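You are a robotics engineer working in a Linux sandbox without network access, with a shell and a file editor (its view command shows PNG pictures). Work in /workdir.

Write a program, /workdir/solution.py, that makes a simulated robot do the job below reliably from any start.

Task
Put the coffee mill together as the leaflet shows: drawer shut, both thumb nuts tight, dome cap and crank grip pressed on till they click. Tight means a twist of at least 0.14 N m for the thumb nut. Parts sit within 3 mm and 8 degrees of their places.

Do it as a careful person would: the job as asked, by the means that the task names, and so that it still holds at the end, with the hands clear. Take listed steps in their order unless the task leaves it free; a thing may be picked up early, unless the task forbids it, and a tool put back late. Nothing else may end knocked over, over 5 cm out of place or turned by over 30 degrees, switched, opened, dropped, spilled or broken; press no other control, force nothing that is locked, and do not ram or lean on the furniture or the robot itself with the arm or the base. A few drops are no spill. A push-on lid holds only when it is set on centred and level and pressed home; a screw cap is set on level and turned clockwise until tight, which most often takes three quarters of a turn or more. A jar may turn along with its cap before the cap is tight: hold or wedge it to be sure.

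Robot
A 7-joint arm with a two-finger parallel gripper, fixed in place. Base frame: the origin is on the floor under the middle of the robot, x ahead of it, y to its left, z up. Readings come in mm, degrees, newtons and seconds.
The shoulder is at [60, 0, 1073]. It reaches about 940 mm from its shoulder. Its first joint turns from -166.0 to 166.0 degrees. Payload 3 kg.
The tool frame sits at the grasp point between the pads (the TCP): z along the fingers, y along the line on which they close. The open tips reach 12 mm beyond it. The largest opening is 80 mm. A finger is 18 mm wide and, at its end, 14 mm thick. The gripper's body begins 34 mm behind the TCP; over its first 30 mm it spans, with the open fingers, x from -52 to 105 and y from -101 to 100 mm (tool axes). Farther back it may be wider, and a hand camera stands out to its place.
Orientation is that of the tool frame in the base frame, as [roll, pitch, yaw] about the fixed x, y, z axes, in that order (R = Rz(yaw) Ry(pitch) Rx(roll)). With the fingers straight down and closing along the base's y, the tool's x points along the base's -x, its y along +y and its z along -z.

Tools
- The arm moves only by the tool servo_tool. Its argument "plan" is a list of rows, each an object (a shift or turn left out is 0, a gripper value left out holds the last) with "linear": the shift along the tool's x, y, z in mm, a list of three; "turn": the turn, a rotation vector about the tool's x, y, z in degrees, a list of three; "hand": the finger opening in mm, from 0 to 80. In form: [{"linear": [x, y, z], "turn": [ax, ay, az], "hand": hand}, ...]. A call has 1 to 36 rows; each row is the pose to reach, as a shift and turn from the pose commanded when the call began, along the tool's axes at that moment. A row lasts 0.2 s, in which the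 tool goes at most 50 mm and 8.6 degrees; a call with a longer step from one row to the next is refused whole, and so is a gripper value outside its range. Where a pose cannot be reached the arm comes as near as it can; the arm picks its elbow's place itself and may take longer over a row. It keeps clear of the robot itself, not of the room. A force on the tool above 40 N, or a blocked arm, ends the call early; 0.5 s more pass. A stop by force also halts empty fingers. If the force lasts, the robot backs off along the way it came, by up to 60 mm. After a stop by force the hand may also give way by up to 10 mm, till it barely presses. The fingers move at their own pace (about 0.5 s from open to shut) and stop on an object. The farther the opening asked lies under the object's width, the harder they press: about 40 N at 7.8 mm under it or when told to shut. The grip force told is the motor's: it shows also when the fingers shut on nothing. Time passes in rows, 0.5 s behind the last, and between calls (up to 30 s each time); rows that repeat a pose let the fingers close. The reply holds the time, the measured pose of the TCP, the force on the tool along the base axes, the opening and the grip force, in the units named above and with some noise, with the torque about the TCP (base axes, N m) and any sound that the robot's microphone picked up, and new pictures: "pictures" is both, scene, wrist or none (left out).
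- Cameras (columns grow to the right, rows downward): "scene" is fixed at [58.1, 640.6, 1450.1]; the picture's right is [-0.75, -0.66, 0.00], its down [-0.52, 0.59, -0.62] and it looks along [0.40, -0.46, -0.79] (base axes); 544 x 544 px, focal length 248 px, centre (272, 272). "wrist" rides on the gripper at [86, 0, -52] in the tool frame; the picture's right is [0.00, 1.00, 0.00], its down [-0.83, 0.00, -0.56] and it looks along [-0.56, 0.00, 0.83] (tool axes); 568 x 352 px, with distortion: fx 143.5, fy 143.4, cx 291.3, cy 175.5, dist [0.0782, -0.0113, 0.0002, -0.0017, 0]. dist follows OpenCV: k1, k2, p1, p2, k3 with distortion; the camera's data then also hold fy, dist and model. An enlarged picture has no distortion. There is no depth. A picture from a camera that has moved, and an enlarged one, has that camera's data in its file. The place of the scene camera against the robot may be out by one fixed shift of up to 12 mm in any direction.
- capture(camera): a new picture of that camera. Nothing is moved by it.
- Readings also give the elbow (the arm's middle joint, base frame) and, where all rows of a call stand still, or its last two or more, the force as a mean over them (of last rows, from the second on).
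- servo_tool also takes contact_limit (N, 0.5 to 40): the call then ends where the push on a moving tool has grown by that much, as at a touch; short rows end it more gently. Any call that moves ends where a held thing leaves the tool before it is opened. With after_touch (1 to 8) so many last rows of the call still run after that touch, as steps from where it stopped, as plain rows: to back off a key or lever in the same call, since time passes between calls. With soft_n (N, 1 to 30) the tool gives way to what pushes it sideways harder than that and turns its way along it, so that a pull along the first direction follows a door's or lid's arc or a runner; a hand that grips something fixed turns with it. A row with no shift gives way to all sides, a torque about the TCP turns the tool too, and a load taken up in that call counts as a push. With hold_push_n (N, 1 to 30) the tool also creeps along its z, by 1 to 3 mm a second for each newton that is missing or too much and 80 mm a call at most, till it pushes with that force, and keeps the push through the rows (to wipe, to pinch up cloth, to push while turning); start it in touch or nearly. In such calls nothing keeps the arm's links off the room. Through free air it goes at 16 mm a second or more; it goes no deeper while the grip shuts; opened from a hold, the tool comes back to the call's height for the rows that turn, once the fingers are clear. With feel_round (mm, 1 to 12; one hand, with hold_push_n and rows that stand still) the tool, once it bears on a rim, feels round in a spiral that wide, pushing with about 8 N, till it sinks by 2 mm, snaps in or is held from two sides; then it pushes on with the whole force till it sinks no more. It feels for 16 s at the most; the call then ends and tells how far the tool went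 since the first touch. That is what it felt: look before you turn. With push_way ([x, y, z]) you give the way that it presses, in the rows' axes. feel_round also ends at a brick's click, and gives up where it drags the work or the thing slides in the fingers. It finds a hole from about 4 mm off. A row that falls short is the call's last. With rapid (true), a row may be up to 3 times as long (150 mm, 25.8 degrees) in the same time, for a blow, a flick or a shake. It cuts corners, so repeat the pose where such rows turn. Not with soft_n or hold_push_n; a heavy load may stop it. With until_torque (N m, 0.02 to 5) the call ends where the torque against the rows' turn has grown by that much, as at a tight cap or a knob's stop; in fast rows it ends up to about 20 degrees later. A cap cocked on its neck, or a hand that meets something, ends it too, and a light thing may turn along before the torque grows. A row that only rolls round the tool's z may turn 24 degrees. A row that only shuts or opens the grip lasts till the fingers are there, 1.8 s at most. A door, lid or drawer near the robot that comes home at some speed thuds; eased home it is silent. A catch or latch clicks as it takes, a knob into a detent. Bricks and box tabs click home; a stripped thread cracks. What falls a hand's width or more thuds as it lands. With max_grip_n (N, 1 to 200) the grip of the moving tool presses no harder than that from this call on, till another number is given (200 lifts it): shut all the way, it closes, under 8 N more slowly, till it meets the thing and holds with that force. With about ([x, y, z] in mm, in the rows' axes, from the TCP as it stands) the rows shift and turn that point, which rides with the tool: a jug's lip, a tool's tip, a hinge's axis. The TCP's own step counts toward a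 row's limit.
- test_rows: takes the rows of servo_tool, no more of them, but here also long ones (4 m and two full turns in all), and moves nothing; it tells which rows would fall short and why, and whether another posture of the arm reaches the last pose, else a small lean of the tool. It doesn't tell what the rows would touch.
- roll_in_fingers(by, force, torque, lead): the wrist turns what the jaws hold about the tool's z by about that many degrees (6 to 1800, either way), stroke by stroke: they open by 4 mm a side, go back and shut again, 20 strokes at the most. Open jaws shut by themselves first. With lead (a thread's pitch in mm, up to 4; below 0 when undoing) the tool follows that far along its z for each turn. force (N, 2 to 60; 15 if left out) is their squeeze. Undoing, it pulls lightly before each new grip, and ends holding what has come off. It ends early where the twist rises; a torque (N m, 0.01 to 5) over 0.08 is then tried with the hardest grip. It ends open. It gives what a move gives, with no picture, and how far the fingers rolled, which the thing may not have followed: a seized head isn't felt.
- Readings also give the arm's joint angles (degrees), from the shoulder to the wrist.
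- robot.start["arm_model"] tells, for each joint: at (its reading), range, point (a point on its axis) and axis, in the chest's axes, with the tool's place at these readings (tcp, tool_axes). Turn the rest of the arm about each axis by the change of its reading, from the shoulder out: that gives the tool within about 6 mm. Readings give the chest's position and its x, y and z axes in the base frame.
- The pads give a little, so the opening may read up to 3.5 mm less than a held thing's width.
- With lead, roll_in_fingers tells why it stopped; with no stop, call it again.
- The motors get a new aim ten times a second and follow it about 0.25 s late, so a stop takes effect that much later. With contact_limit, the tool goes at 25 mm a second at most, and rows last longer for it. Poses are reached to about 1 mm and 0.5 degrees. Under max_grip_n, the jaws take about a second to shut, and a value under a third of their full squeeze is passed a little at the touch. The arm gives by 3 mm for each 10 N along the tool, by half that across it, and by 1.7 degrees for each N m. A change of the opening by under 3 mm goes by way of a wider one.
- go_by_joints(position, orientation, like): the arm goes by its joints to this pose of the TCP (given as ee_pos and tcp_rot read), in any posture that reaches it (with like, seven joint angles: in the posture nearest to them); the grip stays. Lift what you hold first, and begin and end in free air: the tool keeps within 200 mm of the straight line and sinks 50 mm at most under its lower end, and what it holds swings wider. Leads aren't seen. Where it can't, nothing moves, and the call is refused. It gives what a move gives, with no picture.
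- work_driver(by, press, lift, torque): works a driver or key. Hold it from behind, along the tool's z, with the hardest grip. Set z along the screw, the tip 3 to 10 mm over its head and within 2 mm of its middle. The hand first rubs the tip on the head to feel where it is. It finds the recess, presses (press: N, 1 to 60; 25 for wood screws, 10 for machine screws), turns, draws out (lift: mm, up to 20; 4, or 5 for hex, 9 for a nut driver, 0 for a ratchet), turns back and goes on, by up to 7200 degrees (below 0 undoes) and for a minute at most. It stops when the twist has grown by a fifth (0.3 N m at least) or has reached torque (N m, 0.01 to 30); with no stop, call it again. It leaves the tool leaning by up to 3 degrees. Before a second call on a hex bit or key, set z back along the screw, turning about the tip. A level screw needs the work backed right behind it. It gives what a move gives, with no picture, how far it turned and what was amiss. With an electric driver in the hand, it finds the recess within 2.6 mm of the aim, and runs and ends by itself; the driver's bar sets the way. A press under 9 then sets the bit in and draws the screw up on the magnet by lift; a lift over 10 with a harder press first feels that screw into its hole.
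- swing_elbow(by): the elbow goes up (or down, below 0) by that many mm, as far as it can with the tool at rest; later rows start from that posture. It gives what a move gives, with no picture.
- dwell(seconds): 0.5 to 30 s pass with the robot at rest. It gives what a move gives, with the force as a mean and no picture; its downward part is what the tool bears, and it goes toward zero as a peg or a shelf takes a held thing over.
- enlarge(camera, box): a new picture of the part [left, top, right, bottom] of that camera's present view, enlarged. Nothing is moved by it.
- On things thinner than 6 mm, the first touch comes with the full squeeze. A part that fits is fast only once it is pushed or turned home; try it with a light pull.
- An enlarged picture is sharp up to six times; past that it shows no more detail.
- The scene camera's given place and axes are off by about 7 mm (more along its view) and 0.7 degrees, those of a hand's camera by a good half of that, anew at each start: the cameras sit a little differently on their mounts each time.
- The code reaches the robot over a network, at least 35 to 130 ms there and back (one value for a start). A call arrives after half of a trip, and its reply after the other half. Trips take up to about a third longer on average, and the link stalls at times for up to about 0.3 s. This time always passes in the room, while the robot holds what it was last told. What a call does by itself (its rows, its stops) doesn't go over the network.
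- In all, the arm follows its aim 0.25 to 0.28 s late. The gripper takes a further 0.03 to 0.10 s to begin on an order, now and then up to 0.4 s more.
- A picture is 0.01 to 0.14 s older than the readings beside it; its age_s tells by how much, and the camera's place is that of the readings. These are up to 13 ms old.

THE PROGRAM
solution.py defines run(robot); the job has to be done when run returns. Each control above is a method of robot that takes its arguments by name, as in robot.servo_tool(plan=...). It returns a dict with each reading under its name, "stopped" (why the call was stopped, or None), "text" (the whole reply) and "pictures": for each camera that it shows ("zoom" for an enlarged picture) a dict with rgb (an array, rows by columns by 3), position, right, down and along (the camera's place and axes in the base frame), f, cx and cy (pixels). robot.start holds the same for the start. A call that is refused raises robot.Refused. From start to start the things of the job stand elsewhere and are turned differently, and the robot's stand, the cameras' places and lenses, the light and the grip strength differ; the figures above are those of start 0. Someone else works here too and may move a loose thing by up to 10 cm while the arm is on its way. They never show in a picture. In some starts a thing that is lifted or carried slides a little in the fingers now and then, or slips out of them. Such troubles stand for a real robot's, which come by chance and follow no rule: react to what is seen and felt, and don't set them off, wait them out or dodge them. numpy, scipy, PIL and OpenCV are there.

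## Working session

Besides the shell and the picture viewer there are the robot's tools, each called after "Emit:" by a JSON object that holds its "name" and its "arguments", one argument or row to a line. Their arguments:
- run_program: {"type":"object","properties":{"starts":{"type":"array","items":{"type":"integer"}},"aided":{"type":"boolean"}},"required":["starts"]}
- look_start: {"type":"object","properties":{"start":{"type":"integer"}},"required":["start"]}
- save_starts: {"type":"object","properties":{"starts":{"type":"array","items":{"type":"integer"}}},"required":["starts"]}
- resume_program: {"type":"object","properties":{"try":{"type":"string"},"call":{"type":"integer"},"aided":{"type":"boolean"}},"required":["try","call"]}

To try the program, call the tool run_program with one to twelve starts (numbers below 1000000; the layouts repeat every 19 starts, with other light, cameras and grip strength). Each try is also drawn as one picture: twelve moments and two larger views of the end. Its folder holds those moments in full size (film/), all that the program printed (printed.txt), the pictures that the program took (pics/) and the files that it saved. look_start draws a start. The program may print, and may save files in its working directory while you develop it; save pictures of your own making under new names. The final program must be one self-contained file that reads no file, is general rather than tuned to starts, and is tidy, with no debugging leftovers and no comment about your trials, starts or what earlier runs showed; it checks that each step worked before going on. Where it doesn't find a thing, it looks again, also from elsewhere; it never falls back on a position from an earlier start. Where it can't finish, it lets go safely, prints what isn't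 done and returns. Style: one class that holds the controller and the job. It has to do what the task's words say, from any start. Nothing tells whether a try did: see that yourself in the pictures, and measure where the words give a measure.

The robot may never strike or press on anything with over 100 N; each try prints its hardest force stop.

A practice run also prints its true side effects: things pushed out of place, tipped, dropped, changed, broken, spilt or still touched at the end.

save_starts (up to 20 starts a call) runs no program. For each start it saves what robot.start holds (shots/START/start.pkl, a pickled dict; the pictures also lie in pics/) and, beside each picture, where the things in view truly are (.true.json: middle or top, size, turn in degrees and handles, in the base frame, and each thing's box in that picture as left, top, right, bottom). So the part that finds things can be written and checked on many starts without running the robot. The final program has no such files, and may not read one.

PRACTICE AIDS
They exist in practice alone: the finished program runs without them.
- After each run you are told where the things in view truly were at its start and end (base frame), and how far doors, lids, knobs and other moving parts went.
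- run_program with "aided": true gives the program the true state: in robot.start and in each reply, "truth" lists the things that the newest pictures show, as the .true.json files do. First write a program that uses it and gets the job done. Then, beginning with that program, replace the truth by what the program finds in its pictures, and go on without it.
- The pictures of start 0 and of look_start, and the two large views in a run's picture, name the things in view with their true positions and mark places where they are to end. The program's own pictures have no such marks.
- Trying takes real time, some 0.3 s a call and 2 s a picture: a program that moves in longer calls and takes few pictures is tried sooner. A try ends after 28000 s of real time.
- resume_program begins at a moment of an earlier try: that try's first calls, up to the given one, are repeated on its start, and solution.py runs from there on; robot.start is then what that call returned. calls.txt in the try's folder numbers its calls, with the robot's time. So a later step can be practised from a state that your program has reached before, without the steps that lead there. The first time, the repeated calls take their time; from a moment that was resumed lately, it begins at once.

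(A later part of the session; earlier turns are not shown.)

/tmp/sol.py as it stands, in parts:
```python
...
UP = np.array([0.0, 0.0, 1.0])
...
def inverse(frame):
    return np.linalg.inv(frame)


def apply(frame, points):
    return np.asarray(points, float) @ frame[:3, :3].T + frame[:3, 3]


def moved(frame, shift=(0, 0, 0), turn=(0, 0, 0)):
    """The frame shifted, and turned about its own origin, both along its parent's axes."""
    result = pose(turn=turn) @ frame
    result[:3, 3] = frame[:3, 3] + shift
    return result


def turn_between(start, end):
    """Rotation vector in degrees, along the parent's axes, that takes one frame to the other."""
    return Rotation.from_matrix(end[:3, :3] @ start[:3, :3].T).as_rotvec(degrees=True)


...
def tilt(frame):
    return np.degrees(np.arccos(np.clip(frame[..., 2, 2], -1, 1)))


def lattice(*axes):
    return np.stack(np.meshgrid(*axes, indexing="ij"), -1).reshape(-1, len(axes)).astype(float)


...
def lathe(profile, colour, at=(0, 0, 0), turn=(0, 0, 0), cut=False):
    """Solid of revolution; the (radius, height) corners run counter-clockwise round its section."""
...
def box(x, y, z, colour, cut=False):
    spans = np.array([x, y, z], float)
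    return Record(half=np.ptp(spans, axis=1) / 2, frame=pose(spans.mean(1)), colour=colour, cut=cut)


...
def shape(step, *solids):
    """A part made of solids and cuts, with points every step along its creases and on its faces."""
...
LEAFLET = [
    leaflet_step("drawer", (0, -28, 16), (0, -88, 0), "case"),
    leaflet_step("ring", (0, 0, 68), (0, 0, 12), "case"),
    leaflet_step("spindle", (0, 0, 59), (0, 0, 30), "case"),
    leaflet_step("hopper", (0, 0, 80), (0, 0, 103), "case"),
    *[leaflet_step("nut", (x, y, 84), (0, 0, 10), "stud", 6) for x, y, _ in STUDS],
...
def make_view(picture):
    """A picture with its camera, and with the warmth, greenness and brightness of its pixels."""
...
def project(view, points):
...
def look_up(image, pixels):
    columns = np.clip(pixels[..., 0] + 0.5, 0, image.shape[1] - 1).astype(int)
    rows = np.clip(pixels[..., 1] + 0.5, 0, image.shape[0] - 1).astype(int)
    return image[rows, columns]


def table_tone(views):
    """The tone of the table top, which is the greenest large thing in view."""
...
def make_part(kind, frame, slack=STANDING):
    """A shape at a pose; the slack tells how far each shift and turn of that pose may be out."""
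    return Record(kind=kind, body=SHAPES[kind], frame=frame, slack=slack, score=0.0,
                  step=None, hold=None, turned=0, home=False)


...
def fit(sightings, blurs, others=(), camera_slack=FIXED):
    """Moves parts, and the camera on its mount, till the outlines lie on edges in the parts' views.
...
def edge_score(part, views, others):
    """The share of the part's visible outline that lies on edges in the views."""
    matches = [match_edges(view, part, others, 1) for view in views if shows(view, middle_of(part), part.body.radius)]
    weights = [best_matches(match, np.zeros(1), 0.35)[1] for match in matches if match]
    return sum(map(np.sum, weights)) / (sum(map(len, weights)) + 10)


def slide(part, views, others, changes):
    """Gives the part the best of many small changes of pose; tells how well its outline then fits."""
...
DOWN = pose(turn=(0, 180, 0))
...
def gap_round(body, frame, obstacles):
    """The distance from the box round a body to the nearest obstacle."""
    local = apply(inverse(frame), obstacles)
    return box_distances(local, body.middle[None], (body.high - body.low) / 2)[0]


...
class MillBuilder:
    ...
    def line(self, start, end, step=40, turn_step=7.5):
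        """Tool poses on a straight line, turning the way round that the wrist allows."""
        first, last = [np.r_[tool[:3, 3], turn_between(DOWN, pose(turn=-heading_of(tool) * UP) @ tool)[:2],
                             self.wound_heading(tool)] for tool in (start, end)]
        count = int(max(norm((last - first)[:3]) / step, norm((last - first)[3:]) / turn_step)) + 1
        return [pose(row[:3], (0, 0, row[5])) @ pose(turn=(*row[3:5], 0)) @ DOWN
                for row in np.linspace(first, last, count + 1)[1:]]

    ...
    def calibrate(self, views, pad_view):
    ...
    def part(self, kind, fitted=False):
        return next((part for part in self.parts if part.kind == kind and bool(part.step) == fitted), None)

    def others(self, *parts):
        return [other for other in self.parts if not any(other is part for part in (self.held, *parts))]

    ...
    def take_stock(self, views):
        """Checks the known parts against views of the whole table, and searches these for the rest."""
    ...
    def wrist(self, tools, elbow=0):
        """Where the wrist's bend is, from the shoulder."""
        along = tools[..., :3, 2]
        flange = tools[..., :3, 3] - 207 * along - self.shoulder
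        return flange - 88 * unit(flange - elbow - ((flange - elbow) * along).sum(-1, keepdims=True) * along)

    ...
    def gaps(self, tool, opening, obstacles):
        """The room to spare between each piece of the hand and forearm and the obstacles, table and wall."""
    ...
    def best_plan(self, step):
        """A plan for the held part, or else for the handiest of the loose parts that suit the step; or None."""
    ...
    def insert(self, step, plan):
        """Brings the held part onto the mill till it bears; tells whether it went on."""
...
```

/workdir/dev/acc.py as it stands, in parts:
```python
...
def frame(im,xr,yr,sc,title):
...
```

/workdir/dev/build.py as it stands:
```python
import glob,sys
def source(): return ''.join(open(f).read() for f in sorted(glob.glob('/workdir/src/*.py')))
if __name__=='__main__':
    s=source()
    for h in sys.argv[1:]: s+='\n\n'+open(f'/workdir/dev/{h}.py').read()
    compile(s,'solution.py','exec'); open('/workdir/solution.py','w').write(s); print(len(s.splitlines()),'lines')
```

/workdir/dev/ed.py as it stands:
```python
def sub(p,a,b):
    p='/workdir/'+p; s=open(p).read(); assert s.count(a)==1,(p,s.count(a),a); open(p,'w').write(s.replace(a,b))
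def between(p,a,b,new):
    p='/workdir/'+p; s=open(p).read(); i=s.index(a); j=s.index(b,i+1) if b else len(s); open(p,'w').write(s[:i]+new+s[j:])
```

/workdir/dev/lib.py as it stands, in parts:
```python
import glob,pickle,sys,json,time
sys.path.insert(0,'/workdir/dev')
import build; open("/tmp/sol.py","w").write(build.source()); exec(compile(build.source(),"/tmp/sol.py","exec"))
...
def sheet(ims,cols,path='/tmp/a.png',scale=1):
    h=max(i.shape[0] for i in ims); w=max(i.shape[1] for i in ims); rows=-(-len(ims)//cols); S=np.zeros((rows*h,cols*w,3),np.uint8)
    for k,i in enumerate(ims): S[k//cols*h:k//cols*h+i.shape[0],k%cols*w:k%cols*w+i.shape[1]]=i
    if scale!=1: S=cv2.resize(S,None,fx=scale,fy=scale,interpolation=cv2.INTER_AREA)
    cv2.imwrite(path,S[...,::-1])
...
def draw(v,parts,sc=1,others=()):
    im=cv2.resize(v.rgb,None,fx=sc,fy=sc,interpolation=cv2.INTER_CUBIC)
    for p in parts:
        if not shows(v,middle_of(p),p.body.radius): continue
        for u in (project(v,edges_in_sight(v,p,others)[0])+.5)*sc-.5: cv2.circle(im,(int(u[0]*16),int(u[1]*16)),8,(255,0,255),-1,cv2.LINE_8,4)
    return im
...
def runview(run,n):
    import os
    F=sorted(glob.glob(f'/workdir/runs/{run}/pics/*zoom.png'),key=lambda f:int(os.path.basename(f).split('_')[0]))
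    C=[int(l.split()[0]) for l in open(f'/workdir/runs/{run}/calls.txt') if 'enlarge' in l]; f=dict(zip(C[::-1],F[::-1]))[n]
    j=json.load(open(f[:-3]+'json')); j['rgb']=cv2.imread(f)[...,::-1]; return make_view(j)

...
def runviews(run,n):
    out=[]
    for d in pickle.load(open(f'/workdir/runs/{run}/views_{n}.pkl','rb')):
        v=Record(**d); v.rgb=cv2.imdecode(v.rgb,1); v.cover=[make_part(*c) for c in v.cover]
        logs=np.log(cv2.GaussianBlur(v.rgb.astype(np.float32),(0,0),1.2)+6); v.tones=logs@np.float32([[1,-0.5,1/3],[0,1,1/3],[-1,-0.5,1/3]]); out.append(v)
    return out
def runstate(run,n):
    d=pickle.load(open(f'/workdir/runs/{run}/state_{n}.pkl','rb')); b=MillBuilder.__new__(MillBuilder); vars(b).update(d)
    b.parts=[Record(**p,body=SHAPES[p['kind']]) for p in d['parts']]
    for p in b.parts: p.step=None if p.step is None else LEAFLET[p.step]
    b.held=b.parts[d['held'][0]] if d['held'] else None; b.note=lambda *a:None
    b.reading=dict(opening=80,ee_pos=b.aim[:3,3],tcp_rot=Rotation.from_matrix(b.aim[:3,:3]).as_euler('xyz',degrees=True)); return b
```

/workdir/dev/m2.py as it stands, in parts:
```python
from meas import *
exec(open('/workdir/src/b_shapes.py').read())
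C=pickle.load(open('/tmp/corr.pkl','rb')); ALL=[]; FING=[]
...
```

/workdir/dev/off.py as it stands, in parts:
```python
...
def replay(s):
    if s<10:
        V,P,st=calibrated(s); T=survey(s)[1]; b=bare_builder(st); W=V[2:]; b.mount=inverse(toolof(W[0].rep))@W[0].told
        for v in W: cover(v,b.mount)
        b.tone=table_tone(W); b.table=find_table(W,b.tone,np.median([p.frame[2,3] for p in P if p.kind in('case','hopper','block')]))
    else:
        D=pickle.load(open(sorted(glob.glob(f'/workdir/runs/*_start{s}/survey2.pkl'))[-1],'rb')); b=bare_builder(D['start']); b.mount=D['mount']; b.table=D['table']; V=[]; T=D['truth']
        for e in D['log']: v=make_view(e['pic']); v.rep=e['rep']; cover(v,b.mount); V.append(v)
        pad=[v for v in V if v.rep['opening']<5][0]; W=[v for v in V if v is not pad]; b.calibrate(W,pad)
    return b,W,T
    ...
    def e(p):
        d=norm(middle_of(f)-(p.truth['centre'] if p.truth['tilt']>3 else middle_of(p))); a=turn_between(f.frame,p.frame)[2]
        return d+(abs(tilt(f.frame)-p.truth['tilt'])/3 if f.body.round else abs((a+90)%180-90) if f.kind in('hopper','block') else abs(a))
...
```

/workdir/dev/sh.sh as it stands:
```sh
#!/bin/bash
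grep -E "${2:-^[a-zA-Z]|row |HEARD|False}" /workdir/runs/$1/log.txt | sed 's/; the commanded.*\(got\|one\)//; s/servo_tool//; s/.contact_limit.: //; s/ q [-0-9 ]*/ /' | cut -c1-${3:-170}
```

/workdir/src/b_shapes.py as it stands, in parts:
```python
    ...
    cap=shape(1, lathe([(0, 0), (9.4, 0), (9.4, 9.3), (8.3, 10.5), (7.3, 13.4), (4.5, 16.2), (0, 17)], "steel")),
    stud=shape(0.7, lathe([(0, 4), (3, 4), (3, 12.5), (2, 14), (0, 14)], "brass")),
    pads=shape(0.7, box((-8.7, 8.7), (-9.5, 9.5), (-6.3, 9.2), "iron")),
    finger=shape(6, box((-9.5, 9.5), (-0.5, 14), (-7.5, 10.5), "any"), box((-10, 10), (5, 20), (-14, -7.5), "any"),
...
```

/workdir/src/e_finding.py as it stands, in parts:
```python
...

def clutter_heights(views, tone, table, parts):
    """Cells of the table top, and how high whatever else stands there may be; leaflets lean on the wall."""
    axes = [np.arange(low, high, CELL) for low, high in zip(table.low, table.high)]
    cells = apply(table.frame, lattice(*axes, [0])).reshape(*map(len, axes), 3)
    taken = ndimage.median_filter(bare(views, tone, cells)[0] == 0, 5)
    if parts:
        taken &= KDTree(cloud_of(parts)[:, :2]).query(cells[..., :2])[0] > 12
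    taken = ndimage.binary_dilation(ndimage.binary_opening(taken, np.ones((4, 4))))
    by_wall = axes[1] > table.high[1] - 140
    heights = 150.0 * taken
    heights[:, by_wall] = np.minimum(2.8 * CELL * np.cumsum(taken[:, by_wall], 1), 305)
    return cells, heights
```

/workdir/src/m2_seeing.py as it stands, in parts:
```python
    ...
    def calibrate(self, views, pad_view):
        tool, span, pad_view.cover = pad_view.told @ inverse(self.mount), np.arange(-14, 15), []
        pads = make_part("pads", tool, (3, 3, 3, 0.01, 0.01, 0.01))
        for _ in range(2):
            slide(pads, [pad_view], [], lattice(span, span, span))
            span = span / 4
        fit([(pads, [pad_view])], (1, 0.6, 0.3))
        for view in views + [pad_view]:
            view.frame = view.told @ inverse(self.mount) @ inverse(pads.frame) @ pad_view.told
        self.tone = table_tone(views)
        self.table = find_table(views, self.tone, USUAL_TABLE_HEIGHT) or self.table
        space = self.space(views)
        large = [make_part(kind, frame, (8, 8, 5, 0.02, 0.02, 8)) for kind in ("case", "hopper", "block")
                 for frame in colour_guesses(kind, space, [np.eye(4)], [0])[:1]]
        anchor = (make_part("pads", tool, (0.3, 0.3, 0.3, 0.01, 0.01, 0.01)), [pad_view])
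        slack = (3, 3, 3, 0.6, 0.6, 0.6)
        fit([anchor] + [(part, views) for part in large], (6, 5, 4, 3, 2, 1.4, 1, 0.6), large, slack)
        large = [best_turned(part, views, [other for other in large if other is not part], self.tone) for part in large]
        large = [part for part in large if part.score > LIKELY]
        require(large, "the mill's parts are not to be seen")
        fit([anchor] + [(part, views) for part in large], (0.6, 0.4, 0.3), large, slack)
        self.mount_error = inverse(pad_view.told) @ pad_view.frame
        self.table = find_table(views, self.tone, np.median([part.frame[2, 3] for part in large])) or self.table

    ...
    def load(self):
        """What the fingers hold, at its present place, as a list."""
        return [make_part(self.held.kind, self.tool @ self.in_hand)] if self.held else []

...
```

View /tmp/a.png

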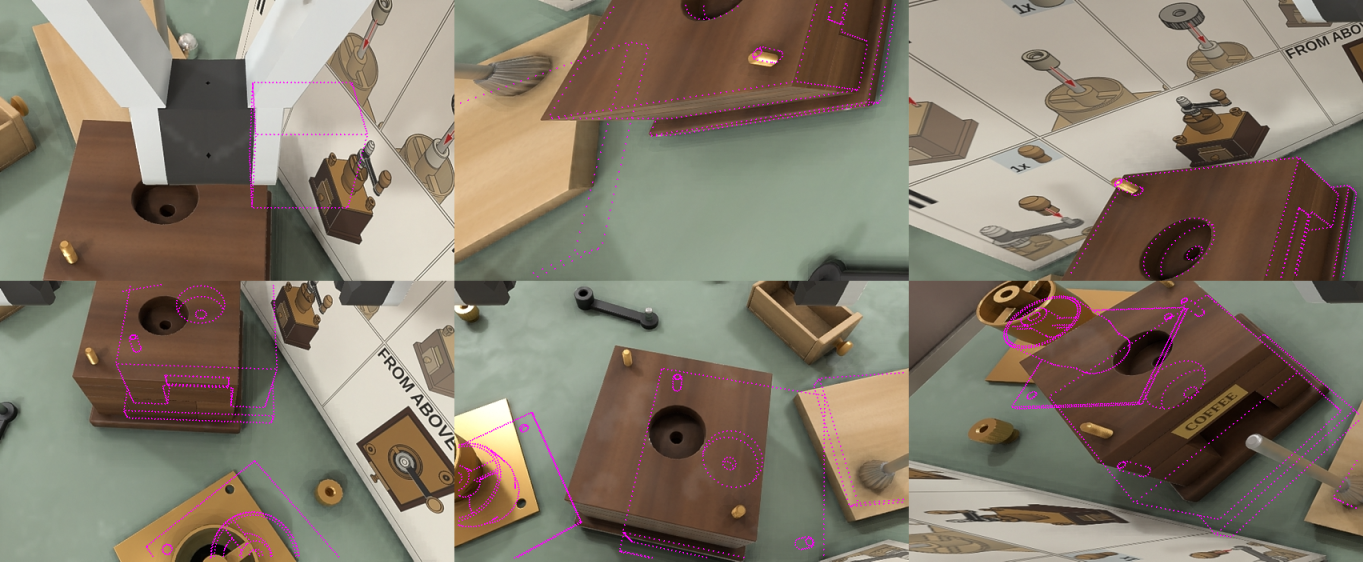

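```bash
cd /workdir && export OMP_NUM_THREADS=1 OPENBLAS_NUM_THREADS=1 && cat > /tmp/e.py <<'EOF'
import sys; sys.path.insert(0,'/workdir/dev')
from ed import *
sub('src/e_finding.py','''def clutter_heights(''','''def find_pads(view, tool):
    """Where the view shows the dark pads of the shut fingers, between their pale backs."""
    pads, shifts = make_part("pads", tool, (3, 3, 3, 0.01, 0.01, 0.01)), lattice(*[range(-14, 15)] * 3)
    pale, dark = (look_up(view.tones, project(view, apply(tool, lattice([8.7], (-y, y), (-4, 2, 7))) + shifts[:, None]))
                  for y in (11.3, 7.7))
    contrast = pale[..., 2].min(1) - dark[..., 2].max(1)
    slide(pads, [view], [], shifts[contrast >= contrast.max() - 0.3])
    slide(pads, [view], [], shifts / 7)
    fit([(pads, [view])], (1, 0.6, 0.3))
    return pads.frame


def clutter_heights(''')
between('src/m2_seeing.py','        tool, span, pad_view.cover','        self.tone = table_tone(views)','''        tool, pad_view.cover = pad_view.told @ inverse(self.mount), []
        first_guess = inverse(self.mount) @ inverse(find_pads(pad_view, tool)) @ pad_view.told
        for view in views + [pad_view]:
            view.frame = view.told @ first_guess
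''')
EOF
python3 /tmp/e.py; cat > /tmp/t.py <<'EOF'
import sys; sys.path.insert(0,'/workdir/dev')
from lib import *
ims=[]
def one(tag,pad,mount):
    tool=pad.told@inverse(mount); f=find_pads(pad,tool); p=make_part('pads',f); print(tag,(inverse(tool)@f)[:3,3],round(edge_score(p,[pad],[]),2)); ims.append(draw(pad,[p])[::-1,::-1])
for s in range(10,19):
    D=pickle.load(open(sorted(glob.glob(f'/workdir/runs/*_start{s}/survey2.pkl'))[-1],'rb')); e=[e for e in D['log'] if e['rep']['opening']<5][0]; one(s,make_view(e['pic']),D['mount'])
for s in (0,1,2,3,6,7,8,12):
    R=f'026_start{s}'; n=min(int(f.split('_')[-1][:-4]) for f in glob.glob(f'runs/{R}/state_*')); b=runstate(R,n)
    k=[int(l.split()[0]) for l in open(f'runs/{R}/log.txt') if ' o 0.' in l or ' o -0.' in l][0]; one(R,runview(R,k+1),b.mount); print('    ',b.mount_error[:3,3],turn_between(np.eye(4),b.mount_error))
sheet(ims,6,scale=.4)
EOF
python3 /tmp/t.py
```

```text
10 [-5.05 -4.75  6.86] 0.47
11 [-16.33   4.75  10.33] 0.48
12 [-12.89  -2.92  14.77] 0.46
13 [-4.73  0.08 12.19] 0.47
14 [-12.11   2.9    6.54] 0.49
15 [-12.6    0.72  11.96] 0.44
16 [-8.43  2.72  5.55] 0.45
17 [-9.62  2.59  6.9 ] 0.45
18 [-4.65 -1.02  8.06] 0.44
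026_start0 [-16.65   2.7    8.04] 0.46
     [-2.34 -3.64 -1.8 ] [0.41 0.05 0.01]
026_start1 [-14.83  -3.25   2.53] 0.46
     [ 4.07 -6.02  2.45] [-0.13 -0.43  0.7 ]
026_start2 [-11.75  -2.11  12.28] 0.46
     [ 1.8   1.35 -1.57] [-0.11 -0.05  0.42]
026_start3 [-8.1   1.93  7.51] 0.45
     [-1.28  1.43  2.59] [-0.08 -0.13  0.06]
026_start6 [-13.69   1.91  14.01] 0.45
     [-1.33  0.64 -5.7 ] [-0.03 -0.28  0.06]
026_start7 [-9.56  4.38  3.86] 0.47
     [7.05 1.58 8.84] [ 0.68 -0.73 -0.59]
026_start8 [-5.15 -0.75  5.11] 0.46
     [0.13 1.78 5.69] [-0.14  0.44 -0.14]
026_start12 [-12.72  -2.84  15.11] 0.45
     [ 3.1   1.57 -5.58] [-0.13 -0.18  0.34]
```

View /tmp/a.png

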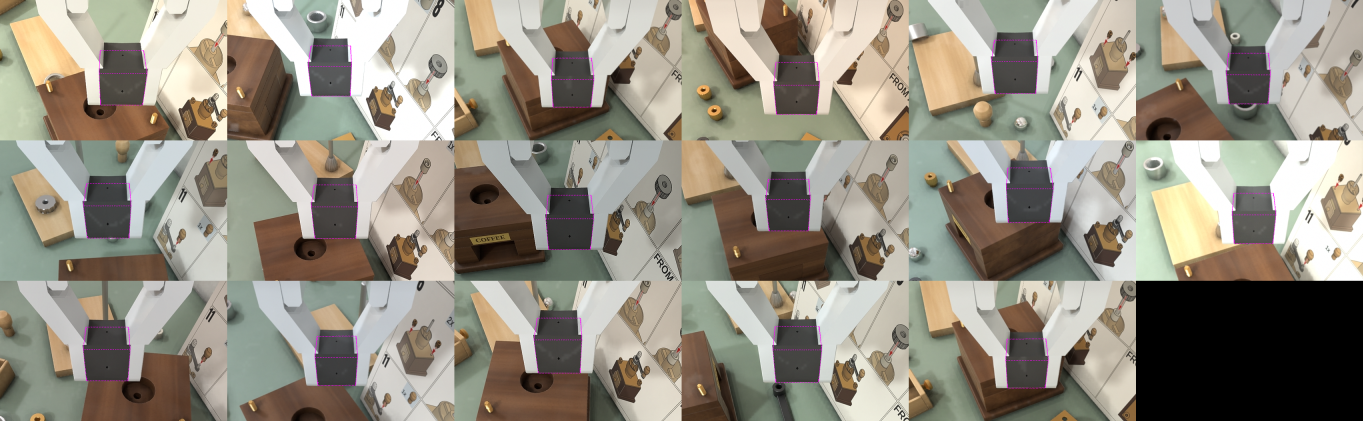

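```bash
cd /workdir && export OMP_NUM_THREADS=1 OPENBLAS_NUM_THREADS=1 && cat > /tmp/t.py <<'EOF'
import sys; sys.path.insert(0,'/workdir/dev')
from lib import *
ims=[]
for s in (0,1,2,3,8,12):
    R=f'026_start{s}'; n=min(int(f.split('_')[-1][:-4]) for f in glob.glob(f'runs/{R}/state_*')); b=runstate(R,n)
    k=[int(l.split()[0]) for l in open(f'runs/{R}/log.txt') if ' o 0.' in l or ' o -0.' in l][0]; v=runview(R,k+1); v.frame=v.told@b.mount_error
    p=make_part('pads',v.told@inverse(b.mount)); ims.append(draw(v,[p],2)[::-1,::-1][100:550,340:790]); print(edge_score(p,[v],[]))
sheet(ims,3,scale=.9)
EOF
python3 /tmp/t.py
```

```text
0.1581766650548223
0.21889549313875184
0.17557402557858873
0.19722389266735071
0.08256572883623677
0.21004627307683407
```

View /tmp/a.png

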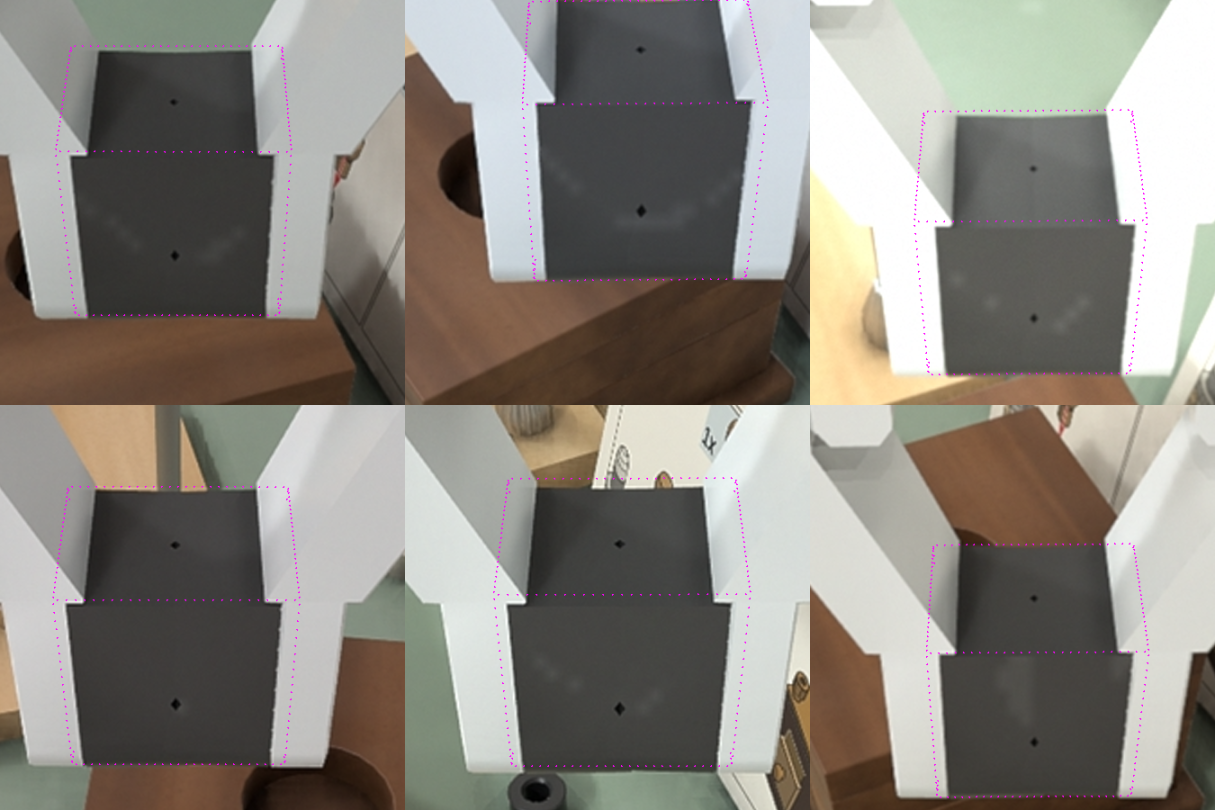

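```bash
cd /workdir && export OMP_NUM_THREADS=1 OPENBLAS_NUM_THREADS=1 && cat > /tmp/t.py <<'EOF'
import sys; sys.path.insert(0,'/workdir/dev')
from lib import *
def edge(v,T,base,axis,along):
    t=np.arange(-1.5,1.5,.02); P=np.array(base,float)+t[:,None,None]*np.eye(3)[axis]+np.linspace(-3,3,13)[:,None]*np.eye(3)[along]
    g=cv2.remap(v.rgb.astype(np.float32),np.float32(project(v,apply(T,P))),None,cv2.INTER_CUBIC).mean(1); d=norm(ndimage.gaussian_filter1d(g,8,axis=0,order=1),axis=1); return base[axis]+t[d.argmax()]
for s in (0,1,2,3,6,8,12):
    R=f'026_start{s}'; n=min(int(f.split('_')[-1][:-4]) for f in glob.glob(f'runs/{R}/state_*')); b=runstate(R,n)
    k=[int(l.split()[0]) for l in open(f'runs/{R}/log.txt') if ' o 0.' in l or ' o -0.' in l][0]; v=runview(R,k+1); v.frame=v.told@b.mount_error; T=v.told@inverse(b.mount)
    print(s,np.array([edge(v,T,*a) for a in (((8.7,-8,2),1,2),((8.7,8,2),1,2),((0,-7,-6.3),1,0),((0,7,-6.3),1,0),((8.7,0,9.2),2,1),((8.7,0,-6.3),2,1),((-8.7,0,-6.3),0,1),((8.7,-13,2),1,2),((8.7,13,2),1,2))]))
EOF
python3 /tmp/t.py
```

```text
0 [ -8.18   8.4   -6.76   6.96   9.36  -5.98  -7.58 -13.08  13.34]
1 [ -8.28   8.44  -6.98   7.04   9.    -6.18  -8.7  -13.14  13.42]
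2 [ -8.6    7.86  -7.2    6.48   9.22  -5.7   -7.68 -13.58  12.92]
3 [ -8.18   8.54  -6.78   7.12   9.2   -5.8   -7.94 -13.16  13.46]
6 [ -8.5    8.14  -7.16   6.76   8.88  -6.1   -8.56 -13.5   13.14]
8 [ -8.22   8.58  -6.72   7.08   9.78  -5.38  -7.52 -13.14  13.5 ]
12 [ -8.2    8.44  -6.84   7.02   9.28  -5.92  -8.34 -13.24  13.44]
```

```bash
cd /workdir && export OMP_NUM_THREADS=1 OPENBLAS_NUM_THREADS=1 && cat > /tmp/e.py <<'EOF'
import sys; sys.path.insert(0,'/workdir/dev')
from ed import *
sub('src/b_shapes.py','''    stud=shape(0.7, lathe([(0, 4), (3, 4), (3, 12.5), (2, 14), (0, 14)], "brass")),
    pads=shape(0.7, box((-8.7, 8.7), (-9.5, 9.5), (-6.3, 9.2), "iron")),''','''    pads=shape(0.7, box((-8.1, 8.7), (-6.9, 6.9), (-5.9, 9.2), "iron"),
               box((7.9, 8.7), (-8.35, 8.35), (-5.9, 9.2), "iron")),''')
sub('src/e_finding.py','for y in (11.3, 7.7))','for y in (10.5, 6.5))')
EOF
python3 /tmp/e.py; cat > /tmp/t.py <<'EOF'
import sys; sys.path.insert(0,'/workdir/dev')
from lib import *
def one(tag,pad,mount):
    tool=pad.told@inverse(mount); f=find_pads(pad,tool); p=make_part('pads',f); g=inverse(mount)@inverse(f)@pad.told; print(tag,g[:3,3],round(edge_score(p,[pad],[]),2),end=' ')
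for s in range(10,19):
    D=pickle.load(open(sorted(glob.glob(f'/workdir/runs/*_start{s}/survey2.pkl'))[-1],'rb')); e=[e for e in D['log'] if e['rep']['opening']<5][0]; one(s,make_view(e['pic']),D['mount']); print()
for s in (0,1,2,3,6,7,8,12):
    R=f'026_start{s}'; n=min(int(f.split('_')[-1][:-4]) for f in glob.glob(f'runs/{R}/state_*')); b=runstate(R,n)
    k=[int(l.split()[0]) for l in open(f'runs/{R}/log.txt') if ' o 0.' in l or ' o -0.' in l][0]; one(R,runview(R,k+1),b.mount); print('    ',b.mount_error[:3,3],turn_between(np.eye(4),b.mount_error))
R='026_start7'; b=runstate(R,64); b.parts=[]; V=runviews(R,64); b.calibrate(V,runview(R,16)); print(b.mount_error[:3,3],turn_between(np.eye(4),b.mount_error),b.table.frame[2,3]); b.take_stock(V); print([(p.kind,round(p.score,2)) for p in b.parts])
EOF
python3 /tmp/t.py & (python3 dev/off.py 10 11 12 13 14 15 16 17 18 > /tmp/o.txt); wait; cat /tmp/o.txt
```

```text
10 [4.18 3.52 5.22] 0.76 
11 [-4.09 -2.58 -2.29] 0.79 
12 [ 2.53  1.73 -4.5 ] 0.72 
13 [-0.08  6.64  1.54] 0.76 
14 [-2.54 -1.46  2.39] 0.78 
15 [-0.64  0.71 -2.07] 0.72 
16 [-2.36  0.68  4.92] 0.79 
17 [-2.26  0.39  2.97] 0.74 
18 [0.84 4.64 5.05] 0.77 
026_start0 [-2.36 -4.02 -0.95] 0.74      [-2.34 -3.64 -1.8 ] [0.41 0.05 0.01]
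026_start1 [ 2.78 -5.48  3.76] 0.73      [ 4.07 -6.02  2.45] [-0.13 -0.43  0.7 ]
026_start2 [ 1.83  1.52 -1.74] 0.78      [ 1.8   1.35 -1.57] [-0.11 -0.05  0.42]
026_start3 [-1.69  1.86  3.55] 0.75      [-1.28  1.43  2.59] [-0.08 -0.13  0.06]
026_start6 [-1.63  0.77 -4.65] 0.77      [-1.33  0.64 -5.7 ] [-0.03 -0.28  0.06]
026_start7 [-3.82 -1.02  5.33] 0.74      [7.05 1.58 8.84] [ 0.68 -0.73 -0.59]
026_start8 [0.67 2.74 6.5 ] 0.77      [0.13 1.78 5.69] [-0.14  0.44 -0.14]
026_start12 [ 2.46  2.06 -4.7 ] 0.73      [ 3.1   1.57 -5.58] [-0.13 -0.18  0.34]
[-3.25 -1.05  3.9 ] [ 0.34 -0.37 -0.01] 740.769479812586
[('case', np.float64(0.51)), ('hopper', np.float64(0.74)), ('block', np.float64(0.78)), ('drawer', np.float64(0.58)), ('crank', np.float64(0.54)), ('spindle', np.float64(0.49)), ('grip', np.float64(0.58)), ('wheel', np.float64(0.67)), ('ring', np.float64(0.59)), ('nut', np.float64(0.61)), ('nut', np.float64(0.61)), ('sleeve', np.float64(0.67)), ('cap', np.float64(0.51))]
Still running in the background as job /tmp/bash_jobs.1000/fc1d6c2001e3 (pid 5060).
```

```bash
cd /workdir && for a in 1:233 2:263 12:887; do s=${a%:*}; n=${a#*:}; grep -B7 "TROUBLE $n" runs/026_start$s/log.txt | cut -c1-200; ls runs/026_start$s | grep state | tr '\n' ' '; echo; done
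```

```text
  228 servo_tool 15 {'contact_limit': 4} 344.90 [639.6, 194.3, 787.2] F [0.0, 0.3, -0.4] M 0.03 o 72.30 q 16 60 -10 68 32 96 23  
   track 229 hopper 1 True 0.80 [ 0.25 -0.14 -0.24] [ 0.   -0.   -0.04]
  230 servo_tool 2  346.20 [640.3, 193.4, 788.2] F [-0.9, -0.2, 0.5] M 0.03 o 72.30 q 16 60 -10 69 32 95 23  
  231 servo_tool 3  347.60 [640.2, 193.3, 788.2] F [-0.4, -0.4, 1.1] M 0.04 o 58.00 q 16 60 -10 69 32 95 23  
  232 servo_tool 7  349.60 [639.7, 193.4, 813.7] F [-0.1, -0.4, -2.2] M 0.00 o 58.00 q 16 57 -10 70 32 97 24  
hyp 0.80 0.81 [-0.1  -0.    0.06] [ 0.    0.12 -0.01]
   hold 233 hopper 0.80 [-0.01  0.05  0.01] [-0.01  0.01  0.05] true-est [-1.27 -0.19 -1.24] tilt 0 0.13
TROUBLE 233 hopper RuntimeError('no free way leads there') route < travel < insert < put_on
state_1004.pkl state_1043.pkl state_166.pkl state_194.pkl state_222.pkl state_302.pkl state_320.pkl state_523.pkl state_66.pkl state_791.pkl state_819.pkl state_846.pkl state_880.pkl state_952.pkl 
  258 servo_tool 15 {'contact_limit': 4} 339.80 [668.5, 8.4, 787.8] F [0.4, -0.1, -0.2] M 0.00 o 72.20 q 4 54 -18 84 50 86 28  
   track 259 hopper 1 True 0.83 [-0.09 -0.29  0.13] [ 0.   -0.    0.03]
  260 servo_tool 2  340.90 [668.6, 8.5, 787.9] F [-0.3, 0.3, -0.9] M -0.03 o 72.20 q 4 54 -18 83 49 87 28  
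  261 servo_tool 3  342.50 [668.6, 8.4, 787.9] F [-0.7, -0.4, -0.1] M 0.02 o 58.20 q 4 54 -18 83 49 87 28  
  262 servo_tool 7  344.50 [668.6, 9.2, 813.3] F [0.2, 0.0, -2.6] M 0.01 o 58.20 q 4 51 -18 84 48 88 29  
hyp 0.80 0.81 [ 0.12  0.01 -0.17] [-0.    0.1   0.03]
   hold 263 hopper 0.80 [-0.02 -0.28 -0.03] [-0.23  0.02  0.08] true-est [-0.74  0.58 -0.59] tilt 0 0.09
TROUBLE 263 hopper RuntimeError('no free way leads there') route < travel < insert < put_on
state_1020.pkl state_155.pkl state_195.pkl state_225.pkl state_252.pkl state_332.pkl state_353.pkl state_555.pkl state_66.pkl state_660.pkl state_732.pkl state_804.pkl state_876.pkl state_948.pkl 
  883 servo_tool 3  1212.40 [463.2, 286.1, 985.5] F [-0.4, 0.4, -0.7] M 0.03 o 80.20 q 10 -3 25 135 1 48 -85  
  884 servo_tool 2  1213.40 [464.2, 285.2, 970.6] F [0.1, 0.2, -0.2] M -0.02 o 80.20 q 10 -1 25 136 1 45 -85  
   track 885 hopper 1 True 0.69 [-0.16 -0.02  0.  ] [-0.   -0.    0.01]
   track 886 cap 1 True 0.70 [ 0.09  0.1  -0.2 ] [0.3  0.11 0.  ]
inspect cap True 0.70 [ 0.   -0.14  2.3 ] [0.3  0.11 0.  ]
STATE 886 grip
  887 servo_tool 3  1215.30 [464.2, 285.3, 970.6] F [-0.3, 0.1, 0.4] M -0.02 o 40.90 q 10 -1 25 136 1 45 -85  
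TROUBLE 887 grip RuntimeError('no free way leads there') route < travel < grip < pick_up < put_on
state_1027.pkl state_146.pkl state_180.pkl state_207.pkl state_237.pkl state_441.pkl state_64.pkl state_643.pkl state_713.pkl state_762.pkl state_813.pkl state_841.pkl state_886.pkl state_950.pkl state_986.pkl 
```

```bash
cd /workdir && export OMP_NUM_THREADS=1 OPENBLAS_NUM_THREADS=1 && cat /tmp/o.txt; cat > /tmp/t2.py <<'EOF'
import sys; sys.path.insert(0,'/workdir/dev')
from lib import *
def why(b,start,goal):
    obstacles,table=b.obstacles(b.others()),b.table
    def drawn_in(tool, height, from_wall):
        spot = apply(inverse(table.frame), tool[:3, 3])
        reach = apply(table.frame, (spot[0], min(spot[1], table.high[1] - from_wall), height)) - b.shoulder
        reach[:2] *= min(1, 730 / norm(reach[:2])) if from_wall else 1
        return moved(tool, b.shoulder + reach - tool[:3, 3])
    lowest = max(start[2, 3], goal[2, 3]) - table.frame[2, 3]
    print(start[:3,3],tilt(start@DOWN),goal[:3,3],tilt(goal@DOWN))
    for rise, fw in product(range(0, 160, 50), (0, 240)):
        height = max(lowest, 0 if b.held else 170) + rise
        way = [drawn_in(start, height, 0), drawn_in(start, height, fw),drawn_in(goal, height, fw), drawn_in(goal, height, 0)]
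        o=[]
        for ends in zip(way,way[1:]):
            L=b.line(*ends,12,6); G=np.array([b.gaps(moved(t,-8*UP),b.reading['opening'],obstacles) for t in L])
            o.append((int(max(norm(b.wrist(t)) for t in L)),int(G.min()),int(G.min(0).argmin()),int(min(gap_round(b.held.body,moved(t,-8*UP)@b.in_hand,obstacles) for t in L)) if b.held else 0))
        print(rise,fw,o)
for R,n,k in (('026_start1',222,3),('026_start2',252,3),('026_start12',886,10)):
    b=runstate(R,n); st=LEAFLET[k]; p=b.best_plan(st)
    if k==3: b.held=p.part; b.in_hand=inverse(p.pick)@p.part.frame; b.reading['opening']=58; why(b,moved(p.pick,25*UP),moved(p.place,143*UP))
    else: b.reading['opening']=41; why(b,b.aim,moved(p.pick,40*UP))
EOF
python3 /tmp/t2.py
```

```text
10 740.3 cas .53 hop .75 blo .78 dra .63 cra .61 spi .53 gri .53 whe .66 rin .63 nut .67 nut .67 sle .67 cap .51  15 54
11 740.7 cas .54 hop .70 blo .70 dra .57 cra .53 spi .55 gri .58 whe .62 rin .58 nut .63 nut .62 sle .59 cap .45  20 59
12 739.9 cas .49 hop .68 blo .67 dra .58 cra .52 spi .49 gri .47 whe .58 rin .62 nut .64 nut .62 sle .61 cap .42  18 54
13 739.9 cas .57 hop .72 blo .80 dra .58 cra .55 spi .56 gri .60 whe .54 rin .53 nut .66 nut .65 sle .66 cap .51  19 50
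14 740.3 cas .50 hop .67 blo .67 dra .57 cra .55 spi .49 gri .54 whe .55 rin .58 nut .59 nut .54 sle .63 cap .43  16 65
15 740.6 cas .45 hop .66 blo .68 dra .59 cra .52 spi .45 gri .60 whe .61 rin .53 nut .63 nut .60 sle .63 cap .37  15 61
16 740.0 cas .52 hop .71 blo .72 dra .61 cra .55 spi .51 gri .48 whe .61 rin .56 nut .66 nut .64 sle .56 cap .44  18 57
17 740.1 cas .51 hop .72 blo .70 dra .60 cra .55 spi .43 gri .61 whe .61 rin .58 nut .67 nut .63 sle .57 cap .42  15 42
[639.05 193.85 813.83] 48.00556170618597 [ 521.42  352.09 1011.8 ] 48.01106595132047
0 0 [(671, 28, 13, 100), (703, -40, 12, 32), (537, 28, 13, 32)]
0 240 [(671, 28, 13, 100), (700, -33, 12, 32), (537, 28, 13, 32)]
50 0 [(682, 28, 13, 100), (715, -40, 12, 82), (547, 28, 13, 82)]
50 240 [(682, 28, 13, 100), (712, -33, 12, 82), (547, 28, 13, 82)]
100 0 [(696, 28, 13, 100), (730, -40, 12, 100), (561, 28, 13, 100)]
100 240 [(696, 28, 13, 100), (727, -33, 12, 100), (561, 28, 13, 100)]
150 0 [(712, 28, 13, 100), (748, -40, 12, 100), (579, 28, 13, 100)]
150 240 [(712, 28, 13, 100), (745, -33, 12, 100), (579, 28, 13, 100)]
[669.5    9.19 813.13] 48.00228253231115 [ 656.98  198.03 1011.18] 48.00932948270468
0 0 [(624, 28, 13, 100), (718, 28, 13, 32), (416, 28, 13, 32)]
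0 240 [(624, 28, 13, 100), (718, 28, 13, 32), (416, 28, 13, 32)]
50 0 [(634, 28, 13, 100), (729, 28, 13, 82), (421, 28, 13, 82)]
50 240 [(634, 28, 13, 100), (729, 28, 13, 82), (421, 28, 13, 82)]
100 0 [(648, 28, 13, 100), (744, 28, 13, 100), (431, 28, 13, 100)]
100 240 [(648, 28, 13, 100), (744, 28, 13, 100), (431, 28, 13, 100)]
150 0 [(664, 28, 13, 100), (762, 28, 13, 100), (446, 28, 13, 100)]
150 240 [(664, 28, 13, 100), (762, 28, 13, 100), (446, 28, 13, 100)]
[463.68 285.96 970.74] 0.11839529295592932 [412.84 679.37 811.4 ] 6.001502305642601
0 0 [(419, 28, 13, 0), (665, 4, 12, 0), (665, 4, 12, 0)]
0 240 [(419, 28, 13, 0), (509, 28, 13, 0), (665, 4, 12, 0)]
50 0 [(434, 28, 13, 0), (674, 4, 12, 0), (674, 4, 12, 0)]
50 240 [(434, 28, 13, 0), (521, 28, 13, 0), (674, 4, 12, 0)]
100 0 [(455, 28, 13, 0), (686, 4, 12, 0), (686, 4, 12, 0)]
100 240 [(455, 28, 13, 0), (537, 28, 13, 0), (686, 4, 12, 0)]
150 0 [(479, 28, 13, 0), (702, 4, 12, 0), (702, 4, 12, 0)]
150 240 [(479, 28, 13, 0), (557, 28, 13, 0), (702, 4, 12, 0)]
```

```bash
cd /workdir && cat /tmp/o.txt | tail -1; for s in 0 1 2 3 6 8 12; do echo S$s; grep -B1 -E "^short (nut|drawer)" runs/026_start$s/log.txt | grep -v '^--' | sed 's/; the commanded.*\(got\|one\)//; s/servo_tool//; s/.contact_limit.: //; s/ q [-0-9 ]*/ /; s/ M .*//' | paste - - | cut -c1-150; done
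```

```text
18 740.6 cas .54 hop .73 blo .69 dra .56 cra .59 spi .52 gri .62 whe .62 rin .58 nut .70 nut .69 sle .64 cap .45  15 43
S0
  103  36 {3} 140.90 [511.7, 352.6, 791.0] F [0.0, 0.8, 0.0]	short drawer -1.52 [0. 0. 0.]
  230  7 {5} 341.10 [637.8, 305.3, 850.2] F [-0.2, 0.8, -0.5]	short nut 6.49 [-0.57  0.15  0.  ]
  432  9 {5} 609.60 [552.9, 395.2, 852.1] F [-0.2, 0.2, 0.4]	short nut 9.36 [1.46 0.57 0.  ]
S1
  109  19 {3} 145.60 [430.4, 350.4, 793.2] F [0.5, 3.2, -0.4]	short drawer 13.42 [0. 0. 0.]
  120  27 {3} 170.10 [423.9, 349.9, 792.5] F [-0.5, 3.1, -0.3]	short drawer 19.33 [0. 0. 0.]
  130  36 {3} 187.60 [397.6, 348.2, 794.0] F [0.8, 2.2, -0.7]	short drawer 44.97 [ 0.   -0.03  1.3 ]
  136  36 {3} 193.90 [374.8, 347.3, 792.0] F [-0.9, -0.1, 0.0]	short drawer 69.00 [-0.    0.03 -1.3 ]
  149  10 {3} 221.10 [445.2, 349.2, 792.3] F [0.8, 2.7, -0.6]	short drawer -2.02 [0. 0. 0.]
  343  7 {5} 474.20 [566.7, 308.4, 852.7] F [1.4, -1.0, 0.7]	short nut 8.50 [0. 0. 0.]
  545  7 {5} 748.70 [475.6, 394.7, 850.4] F [-1.1, 1.9, -0.5]	short nut 6.40 [0. 0. 0.]
S2
  177  11 {3} 210.80 [580.2, 219.9, 792.2] F [0.0, -0.6, -0.6]	short drawer -2.16 [0. 0. 0.]
  376  7 {5} 472.20 [688.5, 141.6, 850.2] F [0.2, 0.3, 1.0]	short nut 6.47 [-0.17  0.69  0.  ]
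  578  10 {5} 737.30 [625.1, 252.6, 853.0] F [0.2, 0.3, 0.5]	short nut 10.32 [ 0.08 -2.15  0.  ]
  585  9 {5} 742.70 [625.3, 253.5, 852.7] F [-0.1, -0.3, 0.1]	short nut 9.62 [ 0.09 -1.01  0.  ]
S3
  171  10 {3} 197.10 [574.4, 392.9, 791.5] F [0.7, -0.5, -0.7]	short drawer -1.97 [0. 0. 0.]
  297  7 {5} 387.10 [699.1, 344.6, 849.3] F [-0.8, 0.8, 0.1]	short nut 6.17 [ 1.01 -1.15  0.  ]
  500  10 {5} 649.00 [610.5, 436.6, 857.4] F [0.5, -1.0, 1.5]	short nut 10.22 [-0.66  0.52  0.  ]
  507  7 {5} 654.80 [611.7, 436.4, 853.3] F [3.2, 1.9, -0.7]	short nut 6.16 [-0.59  0.63  0.  ]
S6
  104  10 {3} 147.80 [578.8, 287.0, 792.9] F [0.1, -0.2, -1.0]	short drawer -2.19 [0. 0. 0.]
  321  9 {5} 434.30 [709.1, 250.1, 853.3] F [0.0, 0.1, -0.8]	short nut 9.63 [ 1.78 -0.49  0.  ]
S8
  104  11 {3} 144.00 [336.5, 333.0, 791.1] F [0.5, -0.6, -0.1]	short drawer -2.42 [0. 0. 0.]
  229  7 {5} 335.60 [378.8, 204.7, 849.6] F [0.4, 0.9, 0.6]	short nut 5.57 [ 0.04 -0.11  0.  ]
  433  7 {5} 599.40 [393.7, 330.7, 852.0] F [0.9, 3.1, -1.3]	short nut 6.18 [0.65 0.61 0.  ]
S12
  128  10 {3} 180.40 [520.0, 344.8, 792.5] F [0.2, -0.6, 0.2]	short drawer -2.58 [0. 0. 0.]
  260  7 {5} 400.00 [403.7, 279.2, 850.7] F [0.2, -0.1, -0.5]	short nut 5.75 [-0.18  0.07  0.  ]
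  464  9 {5} 683.50 [530.7, 287.3, 854.2] F [-0.6, 0.1, 0.3]	short nut 9.31 [ 1.58 -0.48  0.  ]
```

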